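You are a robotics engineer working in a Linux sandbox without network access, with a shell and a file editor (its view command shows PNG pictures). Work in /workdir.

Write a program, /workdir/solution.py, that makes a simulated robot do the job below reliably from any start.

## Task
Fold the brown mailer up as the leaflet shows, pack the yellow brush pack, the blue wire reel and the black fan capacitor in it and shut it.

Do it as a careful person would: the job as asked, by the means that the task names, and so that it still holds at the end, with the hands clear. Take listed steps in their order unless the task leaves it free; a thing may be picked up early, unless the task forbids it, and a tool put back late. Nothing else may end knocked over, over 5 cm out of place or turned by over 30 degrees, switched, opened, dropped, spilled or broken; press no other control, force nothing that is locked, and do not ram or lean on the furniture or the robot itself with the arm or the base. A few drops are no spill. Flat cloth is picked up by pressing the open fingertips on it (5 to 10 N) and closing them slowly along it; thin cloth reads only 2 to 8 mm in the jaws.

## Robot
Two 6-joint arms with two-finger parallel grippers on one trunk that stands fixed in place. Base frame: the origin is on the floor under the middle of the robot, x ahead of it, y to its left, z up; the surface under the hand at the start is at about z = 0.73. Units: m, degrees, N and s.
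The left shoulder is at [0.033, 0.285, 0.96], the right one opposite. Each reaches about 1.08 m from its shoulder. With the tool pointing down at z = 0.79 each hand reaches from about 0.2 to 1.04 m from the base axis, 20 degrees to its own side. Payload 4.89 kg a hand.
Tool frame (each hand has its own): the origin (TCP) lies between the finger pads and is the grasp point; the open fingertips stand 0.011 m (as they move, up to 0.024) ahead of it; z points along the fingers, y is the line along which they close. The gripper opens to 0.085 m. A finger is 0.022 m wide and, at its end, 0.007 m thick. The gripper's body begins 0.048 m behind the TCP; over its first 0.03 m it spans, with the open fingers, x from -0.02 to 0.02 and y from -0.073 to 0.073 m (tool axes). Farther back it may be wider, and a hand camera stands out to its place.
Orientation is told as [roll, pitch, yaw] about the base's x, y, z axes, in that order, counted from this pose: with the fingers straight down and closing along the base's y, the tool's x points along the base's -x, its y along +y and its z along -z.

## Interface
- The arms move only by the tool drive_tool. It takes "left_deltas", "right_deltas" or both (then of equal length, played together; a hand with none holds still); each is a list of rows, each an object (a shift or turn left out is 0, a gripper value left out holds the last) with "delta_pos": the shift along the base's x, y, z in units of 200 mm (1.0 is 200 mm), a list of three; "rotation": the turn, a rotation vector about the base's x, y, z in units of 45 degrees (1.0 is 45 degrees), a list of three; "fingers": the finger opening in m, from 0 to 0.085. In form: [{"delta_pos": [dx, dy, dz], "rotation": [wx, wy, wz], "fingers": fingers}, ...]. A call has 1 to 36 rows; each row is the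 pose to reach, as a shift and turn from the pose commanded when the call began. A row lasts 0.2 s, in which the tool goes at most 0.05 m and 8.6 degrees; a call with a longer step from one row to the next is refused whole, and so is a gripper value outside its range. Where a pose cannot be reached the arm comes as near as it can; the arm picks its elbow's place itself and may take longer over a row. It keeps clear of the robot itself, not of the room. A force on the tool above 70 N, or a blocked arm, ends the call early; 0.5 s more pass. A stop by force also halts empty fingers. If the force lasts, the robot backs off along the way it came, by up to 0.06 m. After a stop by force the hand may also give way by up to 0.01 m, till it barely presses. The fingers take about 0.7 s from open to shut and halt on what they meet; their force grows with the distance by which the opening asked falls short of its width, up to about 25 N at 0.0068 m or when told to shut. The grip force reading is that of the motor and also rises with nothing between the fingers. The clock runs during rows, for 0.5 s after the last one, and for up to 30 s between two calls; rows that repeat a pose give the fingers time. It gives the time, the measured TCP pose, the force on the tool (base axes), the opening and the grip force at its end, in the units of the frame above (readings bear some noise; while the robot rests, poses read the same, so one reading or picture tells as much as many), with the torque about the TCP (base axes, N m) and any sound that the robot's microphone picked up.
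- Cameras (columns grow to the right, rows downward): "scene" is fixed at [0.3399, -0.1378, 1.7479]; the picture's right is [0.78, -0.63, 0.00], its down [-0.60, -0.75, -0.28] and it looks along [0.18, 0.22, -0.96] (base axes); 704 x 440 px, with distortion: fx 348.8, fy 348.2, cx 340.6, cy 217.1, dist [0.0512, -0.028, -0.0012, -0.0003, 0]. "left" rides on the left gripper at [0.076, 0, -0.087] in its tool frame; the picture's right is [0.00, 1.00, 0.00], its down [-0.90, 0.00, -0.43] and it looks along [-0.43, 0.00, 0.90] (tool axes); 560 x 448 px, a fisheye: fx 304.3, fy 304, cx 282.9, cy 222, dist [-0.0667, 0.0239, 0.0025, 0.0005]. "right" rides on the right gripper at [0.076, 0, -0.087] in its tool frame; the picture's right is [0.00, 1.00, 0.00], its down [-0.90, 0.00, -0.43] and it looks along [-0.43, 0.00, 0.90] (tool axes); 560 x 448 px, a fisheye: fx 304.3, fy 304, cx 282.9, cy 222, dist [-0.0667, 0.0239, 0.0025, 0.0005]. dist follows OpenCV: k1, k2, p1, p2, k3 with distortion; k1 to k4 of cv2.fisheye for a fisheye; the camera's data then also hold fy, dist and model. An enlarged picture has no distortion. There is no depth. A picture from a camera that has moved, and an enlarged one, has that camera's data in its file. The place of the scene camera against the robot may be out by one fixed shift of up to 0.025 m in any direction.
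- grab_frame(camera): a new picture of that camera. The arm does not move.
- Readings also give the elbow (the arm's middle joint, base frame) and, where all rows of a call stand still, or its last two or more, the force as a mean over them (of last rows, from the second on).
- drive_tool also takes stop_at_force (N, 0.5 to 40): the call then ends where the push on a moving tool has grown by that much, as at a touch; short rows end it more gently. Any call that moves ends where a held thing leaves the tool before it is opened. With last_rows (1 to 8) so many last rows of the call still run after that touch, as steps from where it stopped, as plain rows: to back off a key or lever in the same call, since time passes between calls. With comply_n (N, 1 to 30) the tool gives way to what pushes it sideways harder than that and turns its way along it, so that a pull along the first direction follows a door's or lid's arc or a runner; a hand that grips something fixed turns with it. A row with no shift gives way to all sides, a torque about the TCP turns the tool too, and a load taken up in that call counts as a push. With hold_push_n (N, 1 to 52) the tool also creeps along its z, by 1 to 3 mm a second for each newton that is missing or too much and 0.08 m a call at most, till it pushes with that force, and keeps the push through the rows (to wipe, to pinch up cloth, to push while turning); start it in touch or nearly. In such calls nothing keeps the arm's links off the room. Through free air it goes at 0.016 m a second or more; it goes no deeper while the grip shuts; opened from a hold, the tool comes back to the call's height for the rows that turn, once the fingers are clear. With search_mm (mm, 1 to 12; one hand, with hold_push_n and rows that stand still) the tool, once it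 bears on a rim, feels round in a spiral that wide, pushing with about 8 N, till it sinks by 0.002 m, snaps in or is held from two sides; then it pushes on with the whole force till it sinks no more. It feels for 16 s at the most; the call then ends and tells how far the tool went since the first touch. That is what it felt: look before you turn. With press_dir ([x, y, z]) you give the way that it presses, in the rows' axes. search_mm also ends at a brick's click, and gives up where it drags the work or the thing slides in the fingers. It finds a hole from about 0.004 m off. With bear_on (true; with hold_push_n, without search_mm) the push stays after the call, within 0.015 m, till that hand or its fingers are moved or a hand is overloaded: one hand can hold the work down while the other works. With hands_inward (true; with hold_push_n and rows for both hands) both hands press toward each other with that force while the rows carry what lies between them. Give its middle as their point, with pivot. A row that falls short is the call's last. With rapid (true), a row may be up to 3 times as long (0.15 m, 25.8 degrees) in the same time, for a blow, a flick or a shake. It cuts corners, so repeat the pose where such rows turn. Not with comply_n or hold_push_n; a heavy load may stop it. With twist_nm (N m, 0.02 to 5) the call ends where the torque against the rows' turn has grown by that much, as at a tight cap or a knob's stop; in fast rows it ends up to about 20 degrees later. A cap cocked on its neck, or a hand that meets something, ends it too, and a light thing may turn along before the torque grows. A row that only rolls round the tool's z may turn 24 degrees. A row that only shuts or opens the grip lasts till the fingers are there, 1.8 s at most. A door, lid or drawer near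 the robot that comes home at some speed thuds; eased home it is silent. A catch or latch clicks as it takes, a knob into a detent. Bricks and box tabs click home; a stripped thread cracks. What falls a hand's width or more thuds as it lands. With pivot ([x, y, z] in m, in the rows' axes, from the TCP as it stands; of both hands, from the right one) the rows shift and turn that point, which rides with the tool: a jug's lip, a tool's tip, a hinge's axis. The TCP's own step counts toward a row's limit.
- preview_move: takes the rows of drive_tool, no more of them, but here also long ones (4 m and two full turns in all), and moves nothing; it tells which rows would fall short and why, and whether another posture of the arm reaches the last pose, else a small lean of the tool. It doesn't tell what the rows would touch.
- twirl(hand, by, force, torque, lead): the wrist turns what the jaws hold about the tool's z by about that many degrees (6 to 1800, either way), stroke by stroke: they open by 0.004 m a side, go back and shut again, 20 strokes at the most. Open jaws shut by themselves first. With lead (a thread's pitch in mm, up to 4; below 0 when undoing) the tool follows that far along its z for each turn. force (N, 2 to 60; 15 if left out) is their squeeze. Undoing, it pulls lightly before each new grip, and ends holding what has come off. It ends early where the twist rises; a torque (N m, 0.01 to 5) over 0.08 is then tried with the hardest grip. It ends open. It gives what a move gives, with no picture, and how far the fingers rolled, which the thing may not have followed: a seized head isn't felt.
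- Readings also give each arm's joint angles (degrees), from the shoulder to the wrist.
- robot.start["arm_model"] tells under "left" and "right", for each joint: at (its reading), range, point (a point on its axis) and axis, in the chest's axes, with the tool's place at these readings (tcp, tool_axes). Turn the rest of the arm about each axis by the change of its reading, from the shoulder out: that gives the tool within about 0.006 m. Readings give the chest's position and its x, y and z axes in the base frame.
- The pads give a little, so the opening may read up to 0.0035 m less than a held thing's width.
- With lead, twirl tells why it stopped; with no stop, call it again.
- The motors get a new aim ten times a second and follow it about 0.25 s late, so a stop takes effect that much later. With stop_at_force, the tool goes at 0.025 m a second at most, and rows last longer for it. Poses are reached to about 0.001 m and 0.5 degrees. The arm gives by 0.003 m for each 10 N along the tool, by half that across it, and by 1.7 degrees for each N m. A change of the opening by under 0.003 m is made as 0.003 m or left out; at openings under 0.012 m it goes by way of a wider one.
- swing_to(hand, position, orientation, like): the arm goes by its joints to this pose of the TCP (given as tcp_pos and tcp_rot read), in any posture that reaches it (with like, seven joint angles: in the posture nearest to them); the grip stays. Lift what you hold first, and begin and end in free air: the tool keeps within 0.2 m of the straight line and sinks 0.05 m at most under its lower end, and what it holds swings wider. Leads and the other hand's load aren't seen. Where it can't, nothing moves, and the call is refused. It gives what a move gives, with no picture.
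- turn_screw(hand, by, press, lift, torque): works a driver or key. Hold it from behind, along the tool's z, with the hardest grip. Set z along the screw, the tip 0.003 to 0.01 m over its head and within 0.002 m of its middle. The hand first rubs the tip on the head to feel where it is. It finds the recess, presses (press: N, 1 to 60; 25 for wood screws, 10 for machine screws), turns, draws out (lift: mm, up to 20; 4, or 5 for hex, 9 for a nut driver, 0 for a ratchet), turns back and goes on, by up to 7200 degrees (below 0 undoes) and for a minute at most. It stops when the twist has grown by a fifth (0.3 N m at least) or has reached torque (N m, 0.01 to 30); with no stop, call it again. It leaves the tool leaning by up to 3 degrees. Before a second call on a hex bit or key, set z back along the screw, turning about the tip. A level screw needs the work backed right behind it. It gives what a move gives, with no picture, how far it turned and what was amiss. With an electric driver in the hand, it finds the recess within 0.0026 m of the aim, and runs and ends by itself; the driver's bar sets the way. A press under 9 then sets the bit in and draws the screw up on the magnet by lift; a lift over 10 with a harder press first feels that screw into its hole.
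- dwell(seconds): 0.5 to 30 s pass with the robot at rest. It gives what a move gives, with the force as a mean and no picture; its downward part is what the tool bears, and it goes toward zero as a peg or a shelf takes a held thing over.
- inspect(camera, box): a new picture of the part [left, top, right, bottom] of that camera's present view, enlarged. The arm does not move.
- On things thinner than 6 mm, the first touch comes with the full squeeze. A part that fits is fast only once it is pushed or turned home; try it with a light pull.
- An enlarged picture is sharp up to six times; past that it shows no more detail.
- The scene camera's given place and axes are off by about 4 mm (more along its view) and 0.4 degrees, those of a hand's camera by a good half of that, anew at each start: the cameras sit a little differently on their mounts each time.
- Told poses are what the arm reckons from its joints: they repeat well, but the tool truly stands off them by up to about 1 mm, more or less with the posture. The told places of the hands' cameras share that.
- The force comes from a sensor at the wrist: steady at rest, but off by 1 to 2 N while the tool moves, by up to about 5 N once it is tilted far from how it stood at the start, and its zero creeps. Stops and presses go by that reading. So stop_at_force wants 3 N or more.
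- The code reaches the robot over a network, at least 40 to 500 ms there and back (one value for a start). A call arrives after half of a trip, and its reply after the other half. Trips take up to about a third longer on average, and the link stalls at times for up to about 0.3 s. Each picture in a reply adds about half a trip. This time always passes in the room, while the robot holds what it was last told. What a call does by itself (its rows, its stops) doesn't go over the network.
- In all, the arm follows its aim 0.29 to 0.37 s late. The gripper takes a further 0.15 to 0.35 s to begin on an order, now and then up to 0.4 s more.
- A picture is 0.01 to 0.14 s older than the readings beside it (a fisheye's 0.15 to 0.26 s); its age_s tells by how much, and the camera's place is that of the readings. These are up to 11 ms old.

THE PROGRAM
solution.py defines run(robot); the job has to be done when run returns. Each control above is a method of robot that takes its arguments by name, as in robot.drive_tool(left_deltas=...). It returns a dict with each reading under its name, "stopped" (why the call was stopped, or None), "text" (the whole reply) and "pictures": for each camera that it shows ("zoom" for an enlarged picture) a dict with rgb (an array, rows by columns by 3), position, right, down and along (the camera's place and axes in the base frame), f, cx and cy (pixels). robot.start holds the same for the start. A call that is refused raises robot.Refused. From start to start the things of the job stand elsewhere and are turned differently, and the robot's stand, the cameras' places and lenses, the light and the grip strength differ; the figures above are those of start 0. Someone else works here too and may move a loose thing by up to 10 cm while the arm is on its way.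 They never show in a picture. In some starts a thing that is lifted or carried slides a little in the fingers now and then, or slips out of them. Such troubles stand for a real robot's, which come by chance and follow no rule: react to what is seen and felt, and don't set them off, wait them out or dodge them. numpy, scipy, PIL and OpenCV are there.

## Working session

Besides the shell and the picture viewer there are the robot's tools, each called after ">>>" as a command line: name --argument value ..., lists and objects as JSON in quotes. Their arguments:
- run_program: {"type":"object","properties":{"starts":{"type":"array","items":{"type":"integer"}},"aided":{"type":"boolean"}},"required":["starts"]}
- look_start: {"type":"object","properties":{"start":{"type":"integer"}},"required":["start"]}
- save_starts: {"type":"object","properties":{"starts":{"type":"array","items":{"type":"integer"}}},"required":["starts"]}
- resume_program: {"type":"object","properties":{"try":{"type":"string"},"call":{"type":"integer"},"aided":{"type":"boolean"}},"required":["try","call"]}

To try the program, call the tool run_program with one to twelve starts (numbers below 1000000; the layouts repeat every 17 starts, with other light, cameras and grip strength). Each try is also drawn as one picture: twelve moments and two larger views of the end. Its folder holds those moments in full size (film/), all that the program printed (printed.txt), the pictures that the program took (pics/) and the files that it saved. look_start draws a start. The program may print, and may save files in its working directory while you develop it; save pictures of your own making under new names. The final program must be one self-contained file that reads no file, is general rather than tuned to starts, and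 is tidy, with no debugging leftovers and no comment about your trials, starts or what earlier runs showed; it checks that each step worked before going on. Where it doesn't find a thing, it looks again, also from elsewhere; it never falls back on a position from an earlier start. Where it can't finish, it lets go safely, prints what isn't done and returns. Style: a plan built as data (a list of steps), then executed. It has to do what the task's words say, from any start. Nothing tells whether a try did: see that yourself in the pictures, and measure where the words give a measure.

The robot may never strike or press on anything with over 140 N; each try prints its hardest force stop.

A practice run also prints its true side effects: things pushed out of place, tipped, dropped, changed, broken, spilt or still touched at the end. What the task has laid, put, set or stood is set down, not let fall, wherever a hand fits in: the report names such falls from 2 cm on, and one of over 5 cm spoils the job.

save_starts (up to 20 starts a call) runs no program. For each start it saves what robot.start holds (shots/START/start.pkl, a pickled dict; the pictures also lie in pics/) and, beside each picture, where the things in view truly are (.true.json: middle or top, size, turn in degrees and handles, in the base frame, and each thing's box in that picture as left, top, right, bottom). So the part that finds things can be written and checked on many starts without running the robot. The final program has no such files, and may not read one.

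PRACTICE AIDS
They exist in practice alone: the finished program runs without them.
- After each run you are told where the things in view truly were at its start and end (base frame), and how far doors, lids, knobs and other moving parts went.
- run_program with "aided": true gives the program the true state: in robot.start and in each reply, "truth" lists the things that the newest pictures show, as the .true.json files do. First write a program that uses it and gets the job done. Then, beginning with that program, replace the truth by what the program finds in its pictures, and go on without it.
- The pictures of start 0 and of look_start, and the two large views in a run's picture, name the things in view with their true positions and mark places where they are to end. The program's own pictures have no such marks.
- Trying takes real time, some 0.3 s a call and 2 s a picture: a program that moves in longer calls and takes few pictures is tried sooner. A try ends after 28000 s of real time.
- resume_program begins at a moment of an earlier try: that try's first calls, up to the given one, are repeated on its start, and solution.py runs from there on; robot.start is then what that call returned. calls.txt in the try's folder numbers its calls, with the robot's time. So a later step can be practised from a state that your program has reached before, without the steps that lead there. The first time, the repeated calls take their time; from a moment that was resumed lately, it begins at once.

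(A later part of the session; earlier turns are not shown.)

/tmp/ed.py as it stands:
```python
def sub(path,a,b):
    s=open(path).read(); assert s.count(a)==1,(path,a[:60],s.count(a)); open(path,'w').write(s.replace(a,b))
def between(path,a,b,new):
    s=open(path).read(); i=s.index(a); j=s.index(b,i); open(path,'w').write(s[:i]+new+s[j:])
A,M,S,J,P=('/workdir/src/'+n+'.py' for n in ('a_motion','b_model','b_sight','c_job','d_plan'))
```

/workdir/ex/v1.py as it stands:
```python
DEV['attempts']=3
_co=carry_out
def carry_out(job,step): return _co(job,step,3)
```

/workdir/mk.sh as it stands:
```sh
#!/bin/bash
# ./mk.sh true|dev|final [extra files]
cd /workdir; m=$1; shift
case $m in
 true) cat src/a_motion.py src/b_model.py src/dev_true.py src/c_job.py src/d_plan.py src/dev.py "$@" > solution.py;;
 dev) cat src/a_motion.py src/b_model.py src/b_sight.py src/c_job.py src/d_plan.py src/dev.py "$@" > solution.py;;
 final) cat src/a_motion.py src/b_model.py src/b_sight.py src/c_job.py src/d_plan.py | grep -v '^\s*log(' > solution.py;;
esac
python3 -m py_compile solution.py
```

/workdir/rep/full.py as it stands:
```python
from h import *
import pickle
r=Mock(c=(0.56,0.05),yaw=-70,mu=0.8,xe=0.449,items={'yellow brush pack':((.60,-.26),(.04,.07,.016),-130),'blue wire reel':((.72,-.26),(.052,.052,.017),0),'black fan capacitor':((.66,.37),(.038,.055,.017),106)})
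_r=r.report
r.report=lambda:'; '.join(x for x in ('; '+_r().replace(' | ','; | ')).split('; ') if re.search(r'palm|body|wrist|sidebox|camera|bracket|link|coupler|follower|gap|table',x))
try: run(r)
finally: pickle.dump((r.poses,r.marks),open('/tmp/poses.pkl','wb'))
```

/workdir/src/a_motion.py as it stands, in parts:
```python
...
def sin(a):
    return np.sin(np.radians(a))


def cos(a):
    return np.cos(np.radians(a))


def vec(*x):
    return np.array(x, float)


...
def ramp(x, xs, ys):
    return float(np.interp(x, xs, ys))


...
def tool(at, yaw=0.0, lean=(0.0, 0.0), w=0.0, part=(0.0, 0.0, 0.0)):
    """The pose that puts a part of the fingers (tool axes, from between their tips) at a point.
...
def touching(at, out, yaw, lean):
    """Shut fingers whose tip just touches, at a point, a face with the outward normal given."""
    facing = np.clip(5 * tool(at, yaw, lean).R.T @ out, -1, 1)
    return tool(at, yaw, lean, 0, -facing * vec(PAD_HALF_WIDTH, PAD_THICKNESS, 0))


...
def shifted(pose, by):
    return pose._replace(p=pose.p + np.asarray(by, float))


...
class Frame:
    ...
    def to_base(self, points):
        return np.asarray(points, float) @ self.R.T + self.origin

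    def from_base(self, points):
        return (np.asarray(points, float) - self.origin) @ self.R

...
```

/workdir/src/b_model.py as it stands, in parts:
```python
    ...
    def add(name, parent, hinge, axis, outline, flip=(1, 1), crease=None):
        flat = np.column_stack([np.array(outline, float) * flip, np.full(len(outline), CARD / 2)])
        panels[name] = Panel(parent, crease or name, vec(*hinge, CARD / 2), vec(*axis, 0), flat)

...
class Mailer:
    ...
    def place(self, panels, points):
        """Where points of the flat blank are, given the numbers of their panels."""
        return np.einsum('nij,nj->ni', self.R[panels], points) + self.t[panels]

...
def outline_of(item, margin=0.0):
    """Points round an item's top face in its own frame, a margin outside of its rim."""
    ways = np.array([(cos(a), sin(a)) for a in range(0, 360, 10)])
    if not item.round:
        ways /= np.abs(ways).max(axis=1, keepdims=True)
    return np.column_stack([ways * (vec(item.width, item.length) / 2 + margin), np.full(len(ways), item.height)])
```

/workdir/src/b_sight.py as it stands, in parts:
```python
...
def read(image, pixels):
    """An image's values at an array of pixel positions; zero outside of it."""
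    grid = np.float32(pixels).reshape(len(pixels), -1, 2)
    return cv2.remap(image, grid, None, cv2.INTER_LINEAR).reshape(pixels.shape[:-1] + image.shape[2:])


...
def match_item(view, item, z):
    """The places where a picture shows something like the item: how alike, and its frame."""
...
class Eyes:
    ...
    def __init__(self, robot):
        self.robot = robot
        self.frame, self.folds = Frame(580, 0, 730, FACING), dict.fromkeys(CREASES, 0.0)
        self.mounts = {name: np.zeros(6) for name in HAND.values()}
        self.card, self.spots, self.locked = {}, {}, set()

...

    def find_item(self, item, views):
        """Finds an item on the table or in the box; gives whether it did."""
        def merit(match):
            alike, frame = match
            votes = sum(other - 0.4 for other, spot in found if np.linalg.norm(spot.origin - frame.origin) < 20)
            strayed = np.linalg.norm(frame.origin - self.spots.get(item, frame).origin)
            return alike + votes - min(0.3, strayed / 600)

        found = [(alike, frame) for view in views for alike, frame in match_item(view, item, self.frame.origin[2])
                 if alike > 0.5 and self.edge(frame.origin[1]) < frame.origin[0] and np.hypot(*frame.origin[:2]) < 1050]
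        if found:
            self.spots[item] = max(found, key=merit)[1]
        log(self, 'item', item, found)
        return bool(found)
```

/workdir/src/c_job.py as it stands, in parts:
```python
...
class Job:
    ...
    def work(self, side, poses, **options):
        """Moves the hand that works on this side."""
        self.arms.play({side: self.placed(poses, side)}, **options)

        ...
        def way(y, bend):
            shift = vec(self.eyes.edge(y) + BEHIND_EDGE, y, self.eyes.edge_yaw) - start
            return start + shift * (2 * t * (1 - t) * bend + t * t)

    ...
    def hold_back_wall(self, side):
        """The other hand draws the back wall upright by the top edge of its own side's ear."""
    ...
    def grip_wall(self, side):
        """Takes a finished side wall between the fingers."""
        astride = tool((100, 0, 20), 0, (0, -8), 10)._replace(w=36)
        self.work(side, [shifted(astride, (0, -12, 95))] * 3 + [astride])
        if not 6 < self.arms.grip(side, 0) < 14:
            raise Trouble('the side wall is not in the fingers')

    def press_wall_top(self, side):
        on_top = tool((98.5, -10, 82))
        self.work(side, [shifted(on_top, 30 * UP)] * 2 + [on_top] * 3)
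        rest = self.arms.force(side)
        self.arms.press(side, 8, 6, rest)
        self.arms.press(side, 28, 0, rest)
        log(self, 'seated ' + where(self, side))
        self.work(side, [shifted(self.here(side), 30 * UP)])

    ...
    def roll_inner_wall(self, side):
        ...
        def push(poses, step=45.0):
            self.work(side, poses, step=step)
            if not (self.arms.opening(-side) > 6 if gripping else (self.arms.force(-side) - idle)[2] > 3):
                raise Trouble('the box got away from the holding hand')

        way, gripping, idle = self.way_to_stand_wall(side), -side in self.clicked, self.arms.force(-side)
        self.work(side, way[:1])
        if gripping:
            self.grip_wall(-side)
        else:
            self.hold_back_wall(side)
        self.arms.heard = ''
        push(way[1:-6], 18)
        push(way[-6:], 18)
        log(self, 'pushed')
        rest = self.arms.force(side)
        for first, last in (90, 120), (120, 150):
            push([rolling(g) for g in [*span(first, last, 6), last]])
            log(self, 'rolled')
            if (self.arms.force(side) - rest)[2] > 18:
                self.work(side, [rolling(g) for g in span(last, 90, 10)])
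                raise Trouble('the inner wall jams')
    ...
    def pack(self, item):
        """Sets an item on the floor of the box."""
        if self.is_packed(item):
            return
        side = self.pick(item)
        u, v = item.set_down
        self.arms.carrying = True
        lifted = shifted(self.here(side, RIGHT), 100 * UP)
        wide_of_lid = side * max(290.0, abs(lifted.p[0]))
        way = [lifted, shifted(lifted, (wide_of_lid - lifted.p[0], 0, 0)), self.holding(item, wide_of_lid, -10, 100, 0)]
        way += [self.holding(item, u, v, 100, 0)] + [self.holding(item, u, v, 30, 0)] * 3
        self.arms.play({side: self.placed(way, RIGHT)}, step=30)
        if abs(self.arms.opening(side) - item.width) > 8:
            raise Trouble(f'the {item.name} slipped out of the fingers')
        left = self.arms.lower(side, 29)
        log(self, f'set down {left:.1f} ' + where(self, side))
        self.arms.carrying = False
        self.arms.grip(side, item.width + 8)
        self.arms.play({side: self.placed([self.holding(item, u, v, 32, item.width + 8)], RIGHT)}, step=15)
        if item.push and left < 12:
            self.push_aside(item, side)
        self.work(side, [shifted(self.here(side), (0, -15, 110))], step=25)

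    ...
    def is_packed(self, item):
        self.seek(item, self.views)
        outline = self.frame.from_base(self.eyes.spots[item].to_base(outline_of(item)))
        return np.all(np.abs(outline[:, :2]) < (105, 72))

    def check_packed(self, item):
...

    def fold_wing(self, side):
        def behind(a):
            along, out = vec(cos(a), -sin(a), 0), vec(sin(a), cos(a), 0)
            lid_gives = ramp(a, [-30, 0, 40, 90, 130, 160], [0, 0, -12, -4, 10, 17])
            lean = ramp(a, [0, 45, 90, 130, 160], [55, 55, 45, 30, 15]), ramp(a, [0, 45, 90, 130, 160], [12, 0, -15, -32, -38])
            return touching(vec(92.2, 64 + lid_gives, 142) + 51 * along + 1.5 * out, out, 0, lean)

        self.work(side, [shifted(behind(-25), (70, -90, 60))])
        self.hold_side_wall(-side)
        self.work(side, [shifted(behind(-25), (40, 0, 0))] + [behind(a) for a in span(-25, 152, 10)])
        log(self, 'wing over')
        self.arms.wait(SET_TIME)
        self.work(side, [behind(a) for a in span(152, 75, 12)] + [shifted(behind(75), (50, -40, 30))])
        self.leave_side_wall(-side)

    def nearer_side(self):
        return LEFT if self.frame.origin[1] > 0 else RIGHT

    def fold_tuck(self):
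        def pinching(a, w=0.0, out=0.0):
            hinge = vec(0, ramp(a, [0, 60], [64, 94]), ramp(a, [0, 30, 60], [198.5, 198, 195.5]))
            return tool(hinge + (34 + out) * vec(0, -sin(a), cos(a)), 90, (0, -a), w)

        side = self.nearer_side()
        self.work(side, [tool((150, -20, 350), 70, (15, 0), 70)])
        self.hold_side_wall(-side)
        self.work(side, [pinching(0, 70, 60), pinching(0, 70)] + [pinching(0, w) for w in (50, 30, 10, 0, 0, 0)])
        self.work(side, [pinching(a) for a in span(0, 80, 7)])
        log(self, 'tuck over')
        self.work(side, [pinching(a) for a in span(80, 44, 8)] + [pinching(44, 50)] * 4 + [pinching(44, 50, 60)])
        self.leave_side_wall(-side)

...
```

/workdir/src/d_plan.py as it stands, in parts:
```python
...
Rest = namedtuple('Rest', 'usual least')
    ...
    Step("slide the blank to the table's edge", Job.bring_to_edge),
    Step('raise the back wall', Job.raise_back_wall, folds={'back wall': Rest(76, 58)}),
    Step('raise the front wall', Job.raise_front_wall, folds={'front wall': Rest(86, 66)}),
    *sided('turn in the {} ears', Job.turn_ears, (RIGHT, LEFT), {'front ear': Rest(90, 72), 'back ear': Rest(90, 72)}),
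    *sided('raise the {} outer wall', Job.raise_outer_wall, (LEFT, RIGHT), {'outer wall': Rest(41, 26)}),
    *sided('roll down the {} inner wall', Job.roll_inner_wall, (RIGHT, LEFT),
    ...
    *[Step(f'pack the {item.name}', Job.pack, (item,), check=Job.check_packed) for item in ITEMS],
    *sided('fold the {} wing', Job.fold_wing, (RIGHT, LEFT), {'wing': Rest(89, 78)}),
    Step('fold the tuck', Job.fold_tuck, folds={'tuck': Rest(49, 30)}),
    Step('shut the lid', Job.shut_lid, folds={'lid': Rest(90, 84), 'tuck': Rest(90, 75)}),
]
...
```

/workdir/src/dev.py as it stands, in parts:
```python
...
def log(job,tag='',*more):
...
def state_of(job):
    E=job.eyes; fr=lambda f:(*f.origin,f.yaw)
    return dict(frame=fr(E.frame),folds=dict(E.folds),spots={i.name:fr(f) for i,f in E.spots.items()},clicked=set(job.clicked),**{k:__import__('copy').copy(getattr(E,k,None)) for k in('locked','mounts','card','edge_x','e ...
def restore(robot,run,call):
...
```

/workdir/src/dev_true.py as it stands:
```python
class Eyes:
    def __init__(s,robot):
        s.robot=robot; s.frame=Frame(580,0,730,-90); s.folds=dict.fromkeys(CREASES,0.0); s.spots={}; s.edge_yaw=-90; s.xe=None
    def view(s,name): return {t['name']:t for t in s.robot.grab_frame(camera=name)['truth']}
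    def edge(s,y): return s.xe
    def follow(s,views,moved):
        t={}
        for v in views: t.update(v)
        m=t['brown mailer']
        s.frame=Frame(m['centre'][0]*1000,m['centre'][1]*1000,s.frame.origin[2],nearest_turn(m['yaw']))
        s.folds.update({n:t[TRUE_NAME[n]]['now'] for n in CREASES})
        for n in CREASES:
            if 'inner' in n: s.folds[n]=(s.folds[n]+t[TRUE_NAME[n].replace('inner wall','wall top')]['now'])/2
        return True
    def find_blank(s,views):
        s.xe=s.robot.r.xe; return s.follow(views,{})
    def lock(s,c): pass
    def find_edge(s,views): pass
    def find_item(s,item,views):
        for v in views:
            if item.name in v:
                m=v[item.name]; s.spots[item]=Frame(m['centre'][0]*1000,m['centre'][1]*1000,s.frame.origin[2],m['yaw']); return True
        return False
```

```bash
cd /workdir; cp -r src old/v4 2>/dev/null; cat > /tmp/e1.py <<'E'
exec(open('/tmp/ed.py').read())
sub(J,'''    def press_wall_top(self, side):''','''    def ease_lid_back(self, side):
        """Sets the lid leaning back a little, so that its wing is out of the inner wall's way."""
        def on_lid(a):
            out = vec(0, -cos(a), sin(a))
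            return touching(vec(55, 64 + 105 * sin(a), 74.6 + 105 * cos(a)) + 1.5 * out, out, 0, (22, -30))

        self.work(side, [shifted(on_lid(-25), (60, -20, 20)), on_lid(-25)])
        self.work(side, [on_lid(15)] * 8 + [on_lid(-25)], step=15)
        log(self, 'lid eased')

    def press_wall_top(self, side):''')
sub(J,'''            self.grip_wall(-side)
        else:
            self.hold_back_wall(side)
''','''            self.grip_wall(-side)
            self.ease_lid_back(side)
            self.work(side, way[:1])
        else:
            self.hold_back_wall(side)
''')
sub(J,'''    def fold_wing(self, side):
        def behind(a):''','''    def lid_lean(self):
        """How far the open lid leans over the box."""
        return self.eyes.folds['back wall'] + self.eyes.folds['lid'] - 90

    def fold_wing(self, side):
        def behind(a):''')
sub(J,'''touching(vec(92.2, 64 + lid_gives, 142) +''','''touching(vec(92.2, 69 - 67 * sin(self.lid_lean()) + lid_gives, 142) +''')
sub(J,'''hinge = vec(0, ramp(a, [0, 60], [64, 94]), ramp(a, [0, 30, 60], [198.5, 198, 195.5]))
            return tool(hinge + (34 + out) * vec(0, -sin(a), cos(a)), 90, (0, -a), w)

        side = self.nearer_side()
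''','''hinge = vec(0, ramp(a, [0, 60], [64 - 124 * sin(lean), 94]), ramp(a, [0, 30, 60], [74.5 + 124 * cos(lean), 198, 195.5]))
            return tool(hinge + (34 + out) * vec(0, -sin(a), cos(a)), 90, (0, -a), w)

        side, lean = self.nearer_side(), self.lid_lean()
''')
sub(J,'''        side = self.nearer_side()
        upright = 180 - self.eyes.folds['back wall'] - self.eyes.folds['lid']
''','''        side, upright = self.nearer_side(), 90 - self.lid_lean()
''')
sub(P,"Rest(76, 58)","Rest(76, 68)"); sub(P,"Rest(86, 66)","Rest(87, 83)"); sub(P,"{'front ear': Rest(90, 72), 'back ear': Rest(90, 72)}","{'front ear': Rest(91, 80), 'back ear': Rest(91, 80)}")
sub(P,"Rest(41, 26)","Rest(43, 33)"); sub(P,"Rest(89, 78)","Rest(95, 87)"); sub(P,"'lid': Rest(90, 84)","'lid': Rest(90, 80)")
sub(S,"self.card, self.spots, self.locked = {}, {}, set()","self.card, self.spots, self.locked, self.lifted = {}, {}, set(), set()")
between(S,'''    def find_item(self, item, views):''','''        if found:''','''    def in_box(self, points):
        return np.all(np.abs(self.frame.from_base(points)[..., :2]) < (105, 72))

    def find_item(self, item, views):
        """Finds an item on the table or, once it has been lifted, in the box; gives whether it did."""
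        def credible(alike, place):
            if self.in_box(place):
                return alike > 0.62 and item in self.lifted
            return alike > 0.5 and self.edge(place[1]) < place[0] and np.hypot(*place[:2]) < 1050

        def merit(match):
            alike, frame = match
            votes = sum(other - 0.4 for other, spot in found if np.linalg.norm(spot.origin - frame.origin) < 20)
            strayed = np.linalg.norm(frame.origin - self.spots.get(item, frame).origin)
            return alike + votes - min(0.3, strayed / 600)

        found = [(alike, frame) for view in views for alike, frame in match_item(view, item, self.frame.origin[2])
                 if credible(alike, frame.origin)]
''')
sub(J,'''        outline = self.frame.from_base(self.eyes.spots[item].to_base(outline_of(item)))
        return np.all(np.abs(outline[:, :2]) < (105, 72))
''','''        return self.eyes.in_box(self.eyes.spots[item].to_base(outline_of(item)))
''')
sub(J,'''        self.arms.carrying = True
        lifted = shifted''','''        self.arms.carrying = True
        self.eyes.lifted.add(item)
        lifted = shifted''')
sub('/workdir/src/dev.py',"for k in('locked','mounts'","for k in('locked','lifted','mounts'")
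sub('/workdir/src/dev_true.py',"s.xe=None","s.xe=None; s.lifted=set()")
sub('/workdir/src/dev_true.py',"    def lock(s,c): pass","    def lock(s,c): pass\n    def in_box(s,p): return np.all(np.abs(s.frame.from_base(p)[...,:2])<(105,72))")
E
python3 /tmp/e1.py; cat rep/h.py | cut -c1-200; cd rep; timeout 570 python3 full.py 2>&1 | cut -c1-220 | tail -75
```

```text
import sys,time; sys.path.insert(0,'/workdir/rep')
from mock import Mock
import numpy as np
for f in ('a_motion','b_model','dev_true','c_job','d_plan','dev'): exec(compile(open(f'/workdir/src/{f}.py').read(),f,'exec'))
226 #111 RAISE THE RIGHT OUTER WALL: F=87 ro=46 rt=1 ri=1 | 533 51 -88  
       | gap 52
235 #116 back wall held 22 2.2: B=85 | 533 51 -89 L[0 -3 11] 
       | gap 100
241 #118 pushed: B=87 lbe=100 lo=42 ro=91 rt=69 ri=10 | 533 55 -89 L[0 -2 10] R[1 0 4] 
       r followerA / r inner wall 1; | gap 100
243 #119 rolled: rfe=90 rbe=91 rt=99 ri=15 | 534 55 -89 L[0 -2 10] R[0 0 7] 
       | gap 100
245 #120 rolled: lbe=96 ri=48 | 534 53 -89 L[0 -2 9] R[-2 0 5] 
       | gap 100
249 #122 squeezed tip[98.9  0.5 10. ] w9.2: rbe=89 rt=90 ri=90 | 535 52 -89 L[0 -2 9] 
    ! sound: click
       r linkB / r outer wall 1; | gap 86
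251 #123 latched:  | 535 52 -89 L[0 -2 9] 
       | gap 100
261 #128 seated tip[98.2 -9.9 75.6] w0.0: B=85 lbe=93 | 535 52 -89 R[0 0 27] 
       | gap 83
264 #132 ROLL DOWN THE RIGHT INNER WALL:  | 535 52 -89  
       | gap 100
277 #137 lid eased: tuck=0 | 535 53 -89  
       | gap 85
285 #140 pushed: lo=91 lt=70 li=10 | 535 50 -89 L[-3 0 3] R[4 0 0] 
       l followerB / l inner wall 0; | gap 100
286 #141 rolled: lt=94 li=20 | 535 51 -89 L[-2 0 7] 
       | gap 100
288 #142 rolled: lfe=90 lbe=91 lt=97 li=48 | 535 52 -89 L[1 0 6] 
       | gap 97
293 #144 squeezed tip[-100.1   -0.    10. ] w9.2: lt=90 li=90 | 535 52 -89  
    ! sound: click
       l linkA / l outer wall 2; | gap 0
295 #145 latched:  | 535 52 -89  
       | gap 0
304 #151 seated tip[-98.2  -9.9  75.6] w0.0:  | 535 52 -89 L[1 0 27] 
       | gap 71
308 #155 ROLL DOWN THE LEFT INNER WALL:  | 535 52 -89  
       | gap 100
318 #162 SLIDE THE BOX BACK FROM THE TABLE'S EDGE:  | 575 52 -90  
       | gap 100
328 #167 gripped tip[312.9  25.8   4.4] w39.8:  | 575 52 -90  
       | gap 100
337 #169 set down 1.9 tip[-26.    9.    7.4] w39.8:  | 575 52 -90 R[0 0 6] 
       | gap 1000
350 #178 PACK THE YELLOW BRUSH PACK:  | 575 52 -90  pack [-61.  10.  11.] -6 t0; reel [312. 145.   8.] 90 t0; capacitor [-318.   85.    8.] 196 t0
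       r followerA / yellow brush pack 1; | gap 100
359 #183 gripped tip[312.3 146.    4.4] w51.9:  | 575 52 -90  
       | gap 100
368 #185 set down 1.8 tip[ 27.  -16.    7.3] w51.9: F=85 | 575 52 -90 R[0 0 6] 
       | gap 1000
381 #194 PACK THE BLUE WIRE REEL:  | 575 52 -90  pack [-61.  10.  11.] -6 t0; reel [ 56. -16.  11.] 92 t0; capacitor [-318.   85.    8.] 196 t0
       blue wire reel / r followerB 0; | gap 100
391 #199 gripped tip[-318.    86.     4.4] w37.8:  | 575 52 -90  
       | gap 100
399 #201 set down 1.9 tip[ 2.9 22.   7.4] w37.8:  | 575 52 -90 L[0 0 6] 
       | gap 1000
405 #207 PACK THE BLACK FAN CAPACITOR:  | 575 52 -90  pack [-61.  10.  11.] -6 t0; reel [ 56. -16.  11.] 92 t0; capacitor [ 3. 21. 11.] 180 t0
       | gap 100
421 #216 wing over: lid=-5 rw=157 | 575 52 -90 L[-3 0 33] R[2 -1 0] 
       | gap 100
433 #222 FOLD THE RIGHT WING: lid=0 lbe=89 rw=93 | 576 53 -90  
       | gap 100
449 #231 wing over: lid=-4 lw=157 | 576 53 -90 L[-2 -1 0] R[3 0 33] 
       | gap 100
461 #237 FOLD THE LEFT WING: lid=0 lw=93 | 576 52 -90  
       | gap 100
476 #246 tuck over: lid=-5 tuck=90 | 577 52 -90 L[0 -2 2] R[2 0 32] 
       | gap 100
483 #251 FOLD THE TUCK: lid=0 tuck=49 | 577 52 -90  
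       | gap 99
501 #260 entered: B=90 lid=66 tuck=109 | 577 52 -90 L[-1 -2 2] R[1 0 32] 
       | gap 89
506 #262 down: lid=91 tuck=88 | 577 52 -90 R[1 0 32] 
       | gap 73
520 #268 SHUT THE LID:  | 577 51 -90  pack [-62.  10.  11.] -6 t0; reel [ 56. -17.  11.] 92 t0; capacitor [ 3. 21. 11.] 180 t0
       | gap 76
Done.
```

```bash
cd /workdir; sed -i "s/self.work(side, \[on_lid(15)\] \* 8 + \[on_lid(-25)\], step=15)/self.work(side, [on_lid(15)] * 8, step=15)/; s/        log(self, 'lid eased')/        log(self, 'lid eased')\n        self.work(side, [on_lid(-25)], step=25)/" src/c_job.py; grep -n -A14 "def ease_lid_back" src/c_job.py; ./mk.sh dev ex/v1.py
```

```text
288:    def ease_lid_back(self, side):
289-        """Sets the lid leaning back a little, so that its wing is out of the inner wall's way."""
290-        def on_lid(a):
291-            out = vec(0, -cos(a), sin(a))
292-            return touching(vec(55, 64 + 105 * sin(a), 74.6 + 105 * cos(a)) + 1.5 * out, out, 0, (22, -30))
293-
294-        self.work(side, [shifted(on_lid(-25), (60, -20, 20)), on_lid(-25)])
295-        self.work(side, [on_lid(15)] * 8, step=15)
296-        log(self, 'lid eased')
297-        self.work(side, [on_lid(-25)], step=25)
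298-
299-    def press_wall_top(self, side):
300-        on_top = tool((98.5, -10, 82))
301-        self.work(side, [shifted(on_top, 30 * UP)] * 2 + [on_top] * 3)
302-        rest = self.arms.force(side)
```

>>> run_program --starts '[120,123,126,127,128,129,130,131]' --aided true

```text
start 120: the program crashed; ended at 472 s after 213 calls; force stops 0; side effects: none; picture: runs/040_start120/film.png
truly, at the start (base frame, m): brown mailer middle [0.683, 0.057, 0.731], turned -81.0 degrees; yellow brush pack middle [0.644, -0.346, 0.738], turned 118.0 degrees; brown mailer inside top [0.687, 0.057, 0.733], turned -81.0 degrees; blue wire reel middle [0.819, -0.273, 0.738], turned 70.0 degrees; black fan capacitor middle [0.748, 0.377, 0.738], turned 116.0 degrees; brown mailer left wall top middle [0.655, 0.234, 0.731], turned to 0.0 degrees (shut 90.0, open 0.0); brown mailer left outer wall middle [0.662, 0.195, 0.731], turned to 0.0 degrees (shut 90.0, open 0.0); brown mailer left inner wall middle [0.649, 0.273, 0.731], turned to 0.0 degrees (shut 90.0, open 0.0); brown mailer left back ear middle [0.761, 0.199, 0.731], turned to 0.0 degrees (shut 90.0, open 0.0); brown mailer left front ear middle [0.565, 0.169, 0.731], turned to -0.0 degrees (shut 90.0, open 0.0); brown mailer left lid wing middle [0.862, 0.205, 0.731], turned to 0.0 degrees (shut 90.0, open 0.0); brown mailer right inner wall middle [0.717, -0.16, 0.731], turned to 0.0 degrees (shut 90.0, open 0.0); brown mailer back wall middle [0.783, 0.072, 0.731], turned to -0.0 degrees (shut 90.0, open 0.0); brown mailer front wall middle [0.584, 0.041, 0.731], turned to 0.0 degrees (shut 90.0, open 0.0); brown mailer right wall top middle [0.711, -0.121, 0.731], turned to 0.0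 degrees (shut 90.0, open 0.0); brown mailer lid middle [0.88, 0.087, 0.731], turned to 0.0 degrees (shut 90.0, open 0.0)
truly, at the end (base frame, m): brown mailer middle [0.624, -0.001, 0.731], turned -90.0 degrees; yellow brush pack middle [0.632, 0.056, 0.741], turned 91.0 degrees; brown mailer inside top [0.628, -0.001, 0.733], turned -90.0 degrees; blue wire reel middle [0.819, -0.273, 0.738], turned 70.0 degrees; black fan capacitor middle [0.748, 0.377, 0.738], turned 116.0 degrees; brown mailer tuck flap middle [0.693, -0.001, 0.962], turned to 1.1 degrees (shut 90.0, open 0.0); brown mailer left lid wing middle [0.69, 0.119, 0.867], turned to 0.1 degrees (shut 90.0, open 0.0); brown mailer right lid wing middle [0.691, -0.12, 0.867], turned to 0.8 degrees (shut 90.0, open 0.0); brown mailer left wall top middle [0.623, 0.099, 0.804], turned to 92.7 degrees (shut 90.0, open 0.0); brown mailer right wall top middle [0.625, -0.101, 0.804], turned to 91.1 degrees (shut 90.0, open 0.0); brown mailer lid middle [0.691, -0.001, 0.867], turned to -1.1 degrees (shut 90.0, open 0.0); brown mailer left outer wall middle [0.623, 0.102, 0.768], turned to 89.6 degrees (shut 90.0, open 0.0); brown mailer right outer wall middle [0.625, -0.105, 0.768], turned to 89.6 degrees (shut 90.0, open 0.0); brown mailer left inner wall middle [0.623, 0.095, 0.768], turned to 86.7 degrees (shut 90.0, open 0.0); brown mailer right inner wall middle [0.625, -0.098, 0.768], turned to 88.4 degrees (shut 90.0, open 0.0); brown mailer front wall middle [0.56, -0.002, 0.768], turned to 89.4 degrees (shut 90.0, open 0.0)
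truly, parts that move: brown mailer left wall top turns from 90 (shut) to 0 (open) degrees: 0 at the start, -0.4 to 99.5 on the way, 92.7 at the end; brown mailer left outer wall turns from 90 (shut) to 0 (open) degrees: 0 at the start, -0.1 to 90.4 on the way, 89.6 at the end; brown mailer left inner wall turns from 90 (shut) to 0 (open) degrees: 0 at the start, 0 to 109 on the way, 86.7 at the end; brown mailer left back ear turns from 90 (shut) to 0 (open) degrees: 0 at the start, -3.7 to 154.1 on the way, 89.6 at the end; brown mailer left front ear turns from 90 (shut) to 0 (open) degrees: -0 at the start, -25 to 155.6 on the way, 89.6 at the end; brown mailer left lid wing turns from 90 (shut) to 0 (open) degrees: 0 at the start, 0 to 0.1 on the way, 0.1 at the end; brown mailer right inner wall turns from 90 (shut) to 0 (open) degrees: 0 at the start, 0 to 108.7 on the way, 88.4 at the end; brown mailer back wall turns from 90 (shut) to 0 (open) degrees: -0 at the start, -1 to 89.3 on the way, 89.3 at the end
Traceback (most recent call last):
  File "solution.py", line 1401, in run
    if not carry_out(job, step):
           ~~~~~~~~~^^^^^^^^^^^
  File "solution.py", line 1493, in carry_out
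    def carry_out(job,step): return _co(job,step,3)
                                    ~~~^^^^^^^^^^^^
  File "solution.py", line 1392, in carry_out
    if goes_well(verify, step) and (ran or step.folds):
       ~~~~~~~~~^^^^^^^^^^^^^^
  File "solution.py", line 1381, in goes_well
    action(job, *arguments)
    ~~~~~~^^^^^^^^^^^^^^^^^
  File "solution.py", line 1369, in verify
    log(job, step.title.upper())
    ~~~^^^^^^^^^^^^^^^^^^^^^^^^^
  File "solution.py", line 1476, in log
    pickle.dump(DEV['looks'],open('looks.pkl','wb'))
    ~~~~~~~~~~~^^^^^^^^^^^^^^^^^^^^^^^^^^^^^^^^^^^^^
_pickle.PicklingError: Can't pickle <class '<run_path>.Item'>: import of module '<run_path>' failed

start 123: the program crashed; ended at 495 s after 203 calls; force stops 0; side effects: none; picture: runs/040_start123/film.png
truly, at the start (base frame, m): brown mailer middle [0.53, 0.081, 0.731], turned -90.0 degrees; yellow brush pack middle [0.509, -0.268, 0.738], turned -179.0 degrees; brown mailer inside top [0.534, 0.081, 0.733], turned -90.0 degrees; blue wire reel middle [0.604, -0.215, 0.738], turned -136.0 degrees; black fan capacitor middle [0.59, 0.395, 0.738], turned 106.0 degrees; brown mailer left inner wall middle [0.529, 0.3, 0.731], turned to 0.0 degrees (shut 90.0, open 0.0); brown mailer left wall top middle [0.529, 0.261, 0.731], turned to 0.0 degrees (shut 90.0, open 0.0); brown mailer left back ear middle [0.628, 0.211, 0.731], turned to 0.0 degrees (shut 90.0, open 0.0); brown mailer left outer wall middle [0.529, 0.221, 0.731], turned to 0.0 degrees (shut 90.0, open 0.0); brown mailer right inner wall middle [0.531, -0.138, 0.731], turned to 0.0 degrees (shut 90.0, open 0.0); brown mailer left lid wing middle [0.729, 0.202, 0.731], turned to 0.0 degrees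 (shut 90.0, open 0.0); brown mailer right back ear middle [0.63, -0.047, 0.731], turned to 0.0 degrees (shut 90.0, open 0.0); brown mailer right lid wing middle [0.73, -0.037, 0.731], turned to 0.0 degrees (shut 90.0, open 0.0); brown mailer right wall top middle [0.531, -0.099, 0.731], turned to 0.0 degrees (shut 90.0, open 0.0); brown mailer right outer wall middle [0.531, -0.059, 0.731], turned to 0.0 degrees (shut 90.0, open 0.0); brown mailer left front ear middle [0.43, 0.21, 0.731], turned to -0.0 degrees (shut 90.0, open 0.0)
truly, at the end (base frame, m): brown mailer middle [0.502, 0.04, 0.731], turned -90.0 degrees; yellow brush pack middle [0.509, 0.066, 0.741], turned 90.0 degrees; brown mailer inside top [0.506, 0.04, 0.733], turned -90.0 degrees; blue wire reel middle [0.604, -0.215, 0.738], turned -136.0 degrees; black fan capacitor middle [0.59, 0.395, 0.738], turned 106.0 degrees; brown mailer tuck flap middle [0.571, 0.04, 0.962], turned to 1.1 degrees (shut 90.0, open 0.0); brown mailer right lid wing middle [0.568, -0.08, 0.867], turned to 0.5 degrees (shut 90.0, open 0.0); brown mailer left lid wing middle [0.569, 0.159, 0.867], turned to 0.0 degrees (shut 90.0, open 0.0); brown mailer left wall top middle [0.502, 0.14, 0.804], turned to 92.7 degrees (shut 90.0, open 0.0); brown mailer right wall top middle [0.502, -0.06, 0.805], turned to 90.1 degrees (shut 90.0, open 0.0); brown mailer lid middle [0.568, 0.04, 0.867], turned to -0.9 degrees (shut 90.0, open 0.0); brown mailer left outer wall middle [0.502, 0.143, 0.768], turned to 89.6 degrees (shut 90.0, open 0.0); brown mailer right outer wall middle [0.502, -0.064, 0.768], turned to 89.6 degrees (shut 90.0, open 0.0); brown mailer right inner wall middle [0.502, -0.057, 0.769], turned to 89.3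 degrees (shut 90.0, open 0.0); brown mailer left inner wall middle [0.502, 0.136, 0.768], turned to 86.7 degrees (shut 90.0, open 0.0); brown mailer front wall middle [0.437, 0.04, 0.768], turned to 89.3 degrees (shut 90.0, open 0.0)
truly, parts that move: brown mailer left inner wall turns from 90 (shut) to 0 (open) degrees: 0 at the start, 0 to 108.7 on the way, 86.7 at the end; brown mailer left wall top turns from 90 (shut) to 0 (open) degrees: 0 at the start, -0.6 to 99.6 on the way, 92.7 at the end; brown mailer left back ear turns from 90 (shut) to 0 (open) degrees: 0 at the start, -3.5 to 152.8 on the way, 89.6 at the end; brown mailer left outer wall turns from 90 (shut) to 0 (open) degrees: 0 at the start, -0.1 to 90.4 on the way, 89.6 at the end; brown mailer right inner wall turns from 90 (shut) to 0 (open) degrees: 0 at the start, 0 to 108.7 on the way, 89.3 at the end; brown mailer left lid wing turns from 90 (shut) to 0 (open) degrees: 0 at the start, 0 to 0 on the way, 0 at the end; brown mailer right back ear turns from 90 (shut) to 0 (open) degrees: 0 at the start, -1.1 to 152.9 on the way, 89.6 at the end; brown mailer right lid wing turns from 90 (shut) to 0 (open) degrees: 0 at the start, 0 to 5.5 on the way, 0.5 at the end
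pack the yellow brush pack: a move did not reach its end (stopped in row 33 (right hand): the held thing left the tool; the commanded pose is now the measured one)
Traceback (most recent call last):
  File "solution.py", line 1401, in run
    if not carry_out(job, step):
           ~~~~~~~~~^^^^^^^^^^^
  File "solution.py", line 1493, in carry_out
    def carry_out(job,step): return _co(job,step,3)
                                    ~~~^^^^^^^^^^^^
  File "solution.py", line 1392, in carry_out
    if goes_well(verify, step) and (ran or step.folds):
       ~~~~~~~~~^^^^^^^^^^^^^^
  File "solution.py", line 1381, in goes_well
    action(job, *arguments)
    ~~~~~~^^^^^^^^^^^^^^^^^
  File "solution.py", line 1369, in verify
    log(job, step.title.upper())
    ~~~^^^^^^^^^^^^^^^^^^^^^^^^^
  File "solution.py", line 1476, in log
    pickle.dump(DEV['looks'],open('looks.pkl','wb'))
    ~~~~~~~~~~~^^^^^^^^^^^^^^^^^^^^^^^^^^^^^^^^^^^^^
_pickle.PicklingError: Can't pickle <class '<run_path>.Item'>: import of module '<run_path>' failed

start 126: the program crashed; ended at 556 s after 258 calls; force stops 1, the hardest at 70 N; side effects: none; picture: runs/040_start126/film.png
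truly, at the start (base frame, m): brown mailer middle [0.696, -0.085, 0.731], turned -98.0 degrees; yellow brush pack middle [0.592, -0.429, 0.738], turned 155.0 degrees; brown mailer inside top [0.7, -0.086, 0.733], turned -98.0 degrees; blue wire reel middle [0.739, -0.439, 0.738], turned 167.0 degrees; black fan capacitor middle [0.641, 0.248, 0.738], turned -19.0 degrees; brown mailer right inner wall middle [0.666, -0.302, 0.731], turned to 0.0 degrees (shut 90.0, open 0.0); brown mailer right wall top middle [0.672, -0.264, 0.731], turned to 0.0 degrees (shut 90.0, open 0.0); brown mailer right outer wall middle [0.677, -0.224, 0.731], turned to 0.0 degrees (shut 90.0, open 0.0); brown mailer left front ear middle [0.616, 0.056, 0.731], turned to -0.0 degrees (shut 90.0, open 0.0); brown mailer right back ear middle [0.777, -0.227, 0.731], turned to 0.0 degrees (shut 90.0, open 0.0); brown mailer left wall top middle [0.721, 0.093, 0.731], turned to 0.0 degrees (shut 90.0, open 0.0); brown mailer right front ear middle [0.58, -0.199, 0.731], turned to -0.0 degrees (shut 90.0, open 0.0); brown mailer left inner wall middle [0.726, 0.132, 0.731], turned to 0.0 degrees (shut 90.0, open 0.0); brown mailer left outer wall middle [0.715, 0.053, 0.731], turned to 0.0 degrees (shut 90.0, open 0.0); brown mailer right lid wing middle [0.878, -0.231, 0.731], turned to 0.0 degrees (shut 90.0, open 0.0); brown mailer front wall middle [0.597, -0.072, 0.731], turned to 0.0 degrees (shut 90.0, open 0.0)
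truly, at the end (base frame, m): brown mailer middle [0.569, 0.018, 0.731], turned -90.0 degrees; yellow brush pack middle [0.575, 0.078, 0.741], turned 91.0 degrees; brown mailer inside top [0.573, 0.018, 0.733], turned -90.0 degrees; blue wire reel middle [0.739, -0.439, 0.738], turned 167.0 degrees; black fan capacitor middle [0.641, 0.248, 0.738], turned -19.0 degrees; brown mailer tuck flap middle [0.639, 0.017, 0.962], turned to 0.9 degrees (shut 90.0, open 0.0); brown mailer left lid wing middle [0.637, 0.137, 0.867], turned to 0.0 degrees (shut 90.0, open 0.0); brown mailer right lid wing middle [0.636, -0.102, 0.867], turned to -0.8 degrees (shut 90.0, open 0.0); brown mailer left wall top middle [0.57, 0.118, 0.804], turned to 92.4 degrees (shut 90.0, open 0.0); brown mailer right wall top middle [0.569, -0.083, 0.804], turned to 90.6 degrees (shut 90.0, open 0.0); brown mailer lid middle [0.636, 0.017, 0.867], turned to -0.9 degrees (shut 90.0, open 0.0); brown mailer left outer wall middle [0.57, 0.121, 0.768], turned to 89.6 degrees (shut 90.0, open 0.0); brown mailer left inner wall middle [0.57, 0.114, 0.768], turned to 87.0 degrees (shut 90.0, open 0.0); brown mailer right outer wall middle [0.569, -0.086, 0.768], turned to 89.6 degrees (shut 90.0, open 0.0); brown mailer right inner wall middle [0.569, -0.079, 0.768], turned to 88.8 degrees (shut 90.0, open 0.0); brown mailer front wall middle [0.505, 0.018, 0.768], turned to 89.3 degrees (shut 90.0, open 0.0)
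truly, parts that move: brown mailer right inner wall turns from 90 (shut) to 0 (open) degrees: 0 at the start, 0 to 110.8 on the way, 88.8 at the end; brown mailer right wall top turns from 90 (shut) to 0 (open) degrees: 0 at the start, 0 to 99.2 on the way, 90.6 at the end; brown mailer right outer wall turns from 90 (shut) to 0 (open) degrees: 0 at the start, -0.6 to 90.4 on the way, 89.6 at the end; brown mailer left front ear turns from 90 (shut) to 0 (open) degrees: -0 at the start, -27.7 to 153.9 on the way, 89.6 at the end; brown mailer right back ear turns from 90 (shut) to 0 (open) degrees: 0 at the start, -1.1 to 154 on the way, 89.6 at the end; brown mailer left wall top turns from 90 (shut) to 0 (open) degrees: 0 at the start, -0.4 to 99.6 on the way, 92.4 at the end; brown mailer right front ear turns from 90 (shut) to 0 (open) degrees: -0 at the start, -27.7 to 154.6 on the way, 89.6 at the end; brown mailer left inner wall turns from 90 (shut) to 0 (open) degrees: 0 at the start, 0 to 109.5 on the way, 87 at the end
roll down the right inner wall: a move did not reach its end (stopped in row 5 (left hand): the force on the tool passed its limit at 70 N (the readings are from after the stop); the commanded pose is now the measured one)
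roll down the right inner wall: the tabs did not click into their slots
Traceback (most recent call last):
  File "solution.py", line 1401, in run
    if not carry_out(job, step):
           ~~~~~~~~~^^^^^^^^^^^
  File "solution.py", line 1493, in carry_out
    def carry_out(job,step): return _co(job,step,3)
                                    ~~~^^^^^^^^^^^^
  File "solution.py", line 1392, in carry_out
    if goes_well(verify, step) and (ran or step.folds):
       ~~~~~~~~~^^^^^^^^^^^^^^
  File "solution.py", line 1381, in goes_well
    action(job, *arguments)
    ~~~~~~^^^^^^^^^^^^^^^^^
  File "solution.py", line 1369, in verify
    log(job, step.title.upper())
    ~~~^^^^^^^^^^^^^^^^^^^^^^^^^
  File "solution.py", line 1476, in log
    pickle.dump(DEV['looks'],open('looks.pkl','wb'))
    ~~~~~~~~~~~^^^^^^^^^^^^^^^^^^^^^^^^^^^^^^^^^^^^^
_pickle.PicklingError: Can't pickle <class '<run_path>.Item'>: import of module '<run_path>' failed

start 127: the program crashed; ended at 552 s after 219 calls; force stops 0; side effects: none; picture: runs/040_start127/film.png
truly, at the start (base frame, m): brown mailer middle [0.588, 0.027, 0.731], turned -49.0 degrees; yellow brush pack middle [0.529, -0.339, 0.738], turned 105.0 degrees; brown mailer inside top [0.591, 0.03, 0.733], turned -49.0 degrees; blue wire reel middle [0.651, -0.346, 0.738], turned -121.0 degrees; black fan capacitor middle [0.563, 0.289, 0.738], turned 34.0 degrees; brown mailer left lid wing middle [0.66, 0.249, 0.731], turned to 0.0 degrees (shut 90.0, open 0.0); brown mailer lid middle [0.738, 0.159, 0.731], turned to 0.0 degrees (shut 90.0, open 0.0); brown mailer left back ear middle [0.578, 0.19, 0.731], turned to 0.0 degrees (shut 90.0, open 0.0); brown mailer tuck flap middle [0.81, 0.222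, 0.731], turned to -0.0 degrees (shut 90.0, open 0.0); brown mailer back wall middle [0.664, 0.094, 0.731], turned to -0.0 degrees (shut 90.0, open 0.0); brown mailer right front ear middle [0.599, -0.135, 0.731], turned to -0.0 degrees (shut 90.0, open 0.0); brown mailer left outer wall middle [0.496, 0.133, 0.731], turned to 0.0 degrees (shut 90.0, open 0.0); brown mailer left wall top middle [0.47, 0.163, 0.731], turned to 0.0 degrees (shut 90.0, open 0.0); brown mailer right inner wall middle [0.733, -0.137, 0.731], turned to 0.0 degrees (shut 90.0, open 0.0); brown mailer left inner wall middle [0.444, 0.192, 0.731], turned to 0.0 degrees (shut 90.0, open 0.0); brown mailer right lid wing middle [0.817, 0.069, 0.731], turned to 0.0 degrees (shut 90.0, open 0.0)
truly, at the end (base frame, m): brown mailer middle [0.522, 0.002, 0.731], turned -90.0 degrees; yellow brush pack middle [0.53, 0.062, 0.741], turned 90.0 degrees; brown mailer inside top [0.526, 0.002, 0.733], turned -90.0 degrees; blue wire reel middle [0.651, -0.346, 0.738], turned -121.0 degrees; black fan capacitor middle [0.563, 0.289, 0.738], turned 34.0 degrees; brown mailer tuck flap middle [0.591, 0.002, 0.962], turned to 1.0 degrees (shut 90.0, open 0.0); brown mailer right lid wing middle [0.588, -0.118, 0.867], turned to 0.7 degrees (shut 90.0, open 0.0); brown mailer left lid wing middle [0.589, 0.121, 0.867], turned to 0.0 degrees (shut 90.0, open 0.0); brown mailer right wall top middle [0.522, -0.098, 0.805], turned to 90.2 degrees (shut 90.0, open 0.0); brown mailer left wall top middle [0.523, 0.102, 0.804], turned to 92.3 degrees (shut 90.0, open 0.0); brown mailer lid middle [0.589, 0.002, 0.867], turned to -1.0 degrees (shut 90.0, open 0.0); brown mailer right outer wall middle [0.522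, -0.101, 0.768], turned to 89.6 degrees (shut 90.0, open 0.0); brown mailer right inner wall middle [0.522, -0.094, 0.769], turned to 89.3 degrees (shut 90.0, open 0.0); brown mailer left outer wall middle [0.523, 0.106, 0.768], turned to 89.6 degrees (shut 90.0, open 0.0); brown mailer left inner wall middle [0.523, 0.099, 0.768], turned to 87.1 degrees (shut 90.0, open 0.0); brown mailer front wall middle [0.458, 0.003, 0.768], turned to 89.4 degrees (shut 90.0, open 0.0)
truly, parts that move: brown mailer left lid wing turns from 90 (shut) to 0 (open) degrees: 0 at the start, 0 to 0 on the way, 0 at the end; brown mailer lid turns from 90 (shut) to 0 (open) degrees: 0 at the start, -8.4 to 17.4 on the way, -1 at the end; brown mailer left back ear turns from 90 (shut) to 0 (open) degrees: 0 at the start, -3.6 to 155 on the way, 89.6 at the end; brown mailer tuck flap turns from 90 (shut) to 0 (open) degrees: -0 at the start, -0 to 1.4 on the way, 1 at the end; brown mailer back wall turns from 90 (shut) to 0 (open) degrees: -0 at the start, -1.1 to 89.8 on the way, 89.3 at the end; brown mailer right front ear turns from 90 (shut) to 0 (open) degrees: -0 at the start, -27.9 to 154 on the way, 89.6 at the end; brown mailer left outer wall turns from 90 (shut) to 0 (open) degrees: 0 at the start, -0.1 to 90.4 on the way, 89.6 at the end; brown mailer left wall top turns from 90 (shut) to 0 (open) degrees: 0 at the start, -0.4 to 99.6 on the way, 92.3 at the end
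Traceback (most recent call last):
  File "solution.py", line 1401, in run
    if not carry_out(job, step):
           ~~~~~~~~~^^^^^^^^^^^
  File "solution.py", line 1493, in carry_out
    def carry_out(job,step): return _co(job,step,3)
                                    ~~~^^^^^^^^^^^^
  File "solution.py", line 1392, in carry_out
    if goes_well(verify, step) and (ran or step.folds):
       ~~~~~~~~~^^^^^^^^^^^^^^
  File "solution.py", line 1381, in goes_well
    action(job, *arguments)
    ~~~~~~^^^^^^^^^^^^^^^^^
  File "solution.py", line 1369, in verify
    log(job, step.title.upper())
    ~~~^^^^^^^^^^^^^^^^^^^^^^^^^
  File "solution.py", line 1476, in log
    pickle.dump(DEV['looks'],open('looks.pkl','wb'))
    ~~~~~~~~~~~^^^^^^^^^^^^^^^^^^^^^^^^^^^^^^^^^^^^^
_pickle.PicklingError: Can't pickle <class '<run_path>.Item'>: import of module '<run_path>' failed

start 128: the program crashed; ended at 516 s after 237 calls; force stops 0; side effects: none; picture: runs/040_start128/film.png
truly, at the start (base frame, m): brown mailer middle [0.672, 0.056, 0.731], turned -121.0 degrees; yellow brush pack middle [0.614, -0.311, 0.738], turned 55.0 degrees; brown mailer inside top [0.676, 0.054, 0.733], turned -121.0 degrees; blue wire reel middle [0.79, -0.274, 0.738], turned 4.0 degrees; black fan capacitor middle [0.682, 0.325, 0.738], turned 142.0 degrees; brown mailer front wall middle [0.586, 0.108, 0.731], turned to 0.0 degrees (shut 90.0, open 0.0); brown mailer left front ear middle [0.654, 0.218, 0.731], turned to -0.0 degrees (shut 90.0, open 0.0); brown mailer right inner wall middle [0.559, -0.131, 0.731], turned to 0.0 degrees (shut 90.0, open 0.0); brown mailer right lid wing middle [0.782, -0.149, 0.731], turned to 0.0 degrees (shut 90.0, open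 0.0); brown mailer right back ear middle [0.691, -0.105, 0.731], turned to 0.0 degrees (shut 90.0, open 0.0); brown mailer right wall top middle [0.579, -0.098, 0.731], turned to 0.0 degrees (shut 90.0, open 0.0); brown mailer right front ear middle [0.521, -0.003, 0.731], turned to -0.0 degrees (shut 90.0, open 0.0); brown mailer left outer wall middle [0.744, 0.176, 0.731], turned to 0.0 degrees (shut 90.0, open 0.0); brown mailer left wall top middle [0.765, 0.21, 0.731], turned to 0.0 degrees (shut 90.0, open 0.0); brown mailer right outer wall middle [0.6, -0.064, 0.731], turned to 0.0 degrees (shut 90.0, open 0.0); brown mailer left inner wall middle [0.785, 0.244, 0.731], turned to 0.0 degrees (shut 90.0, open 0.0)
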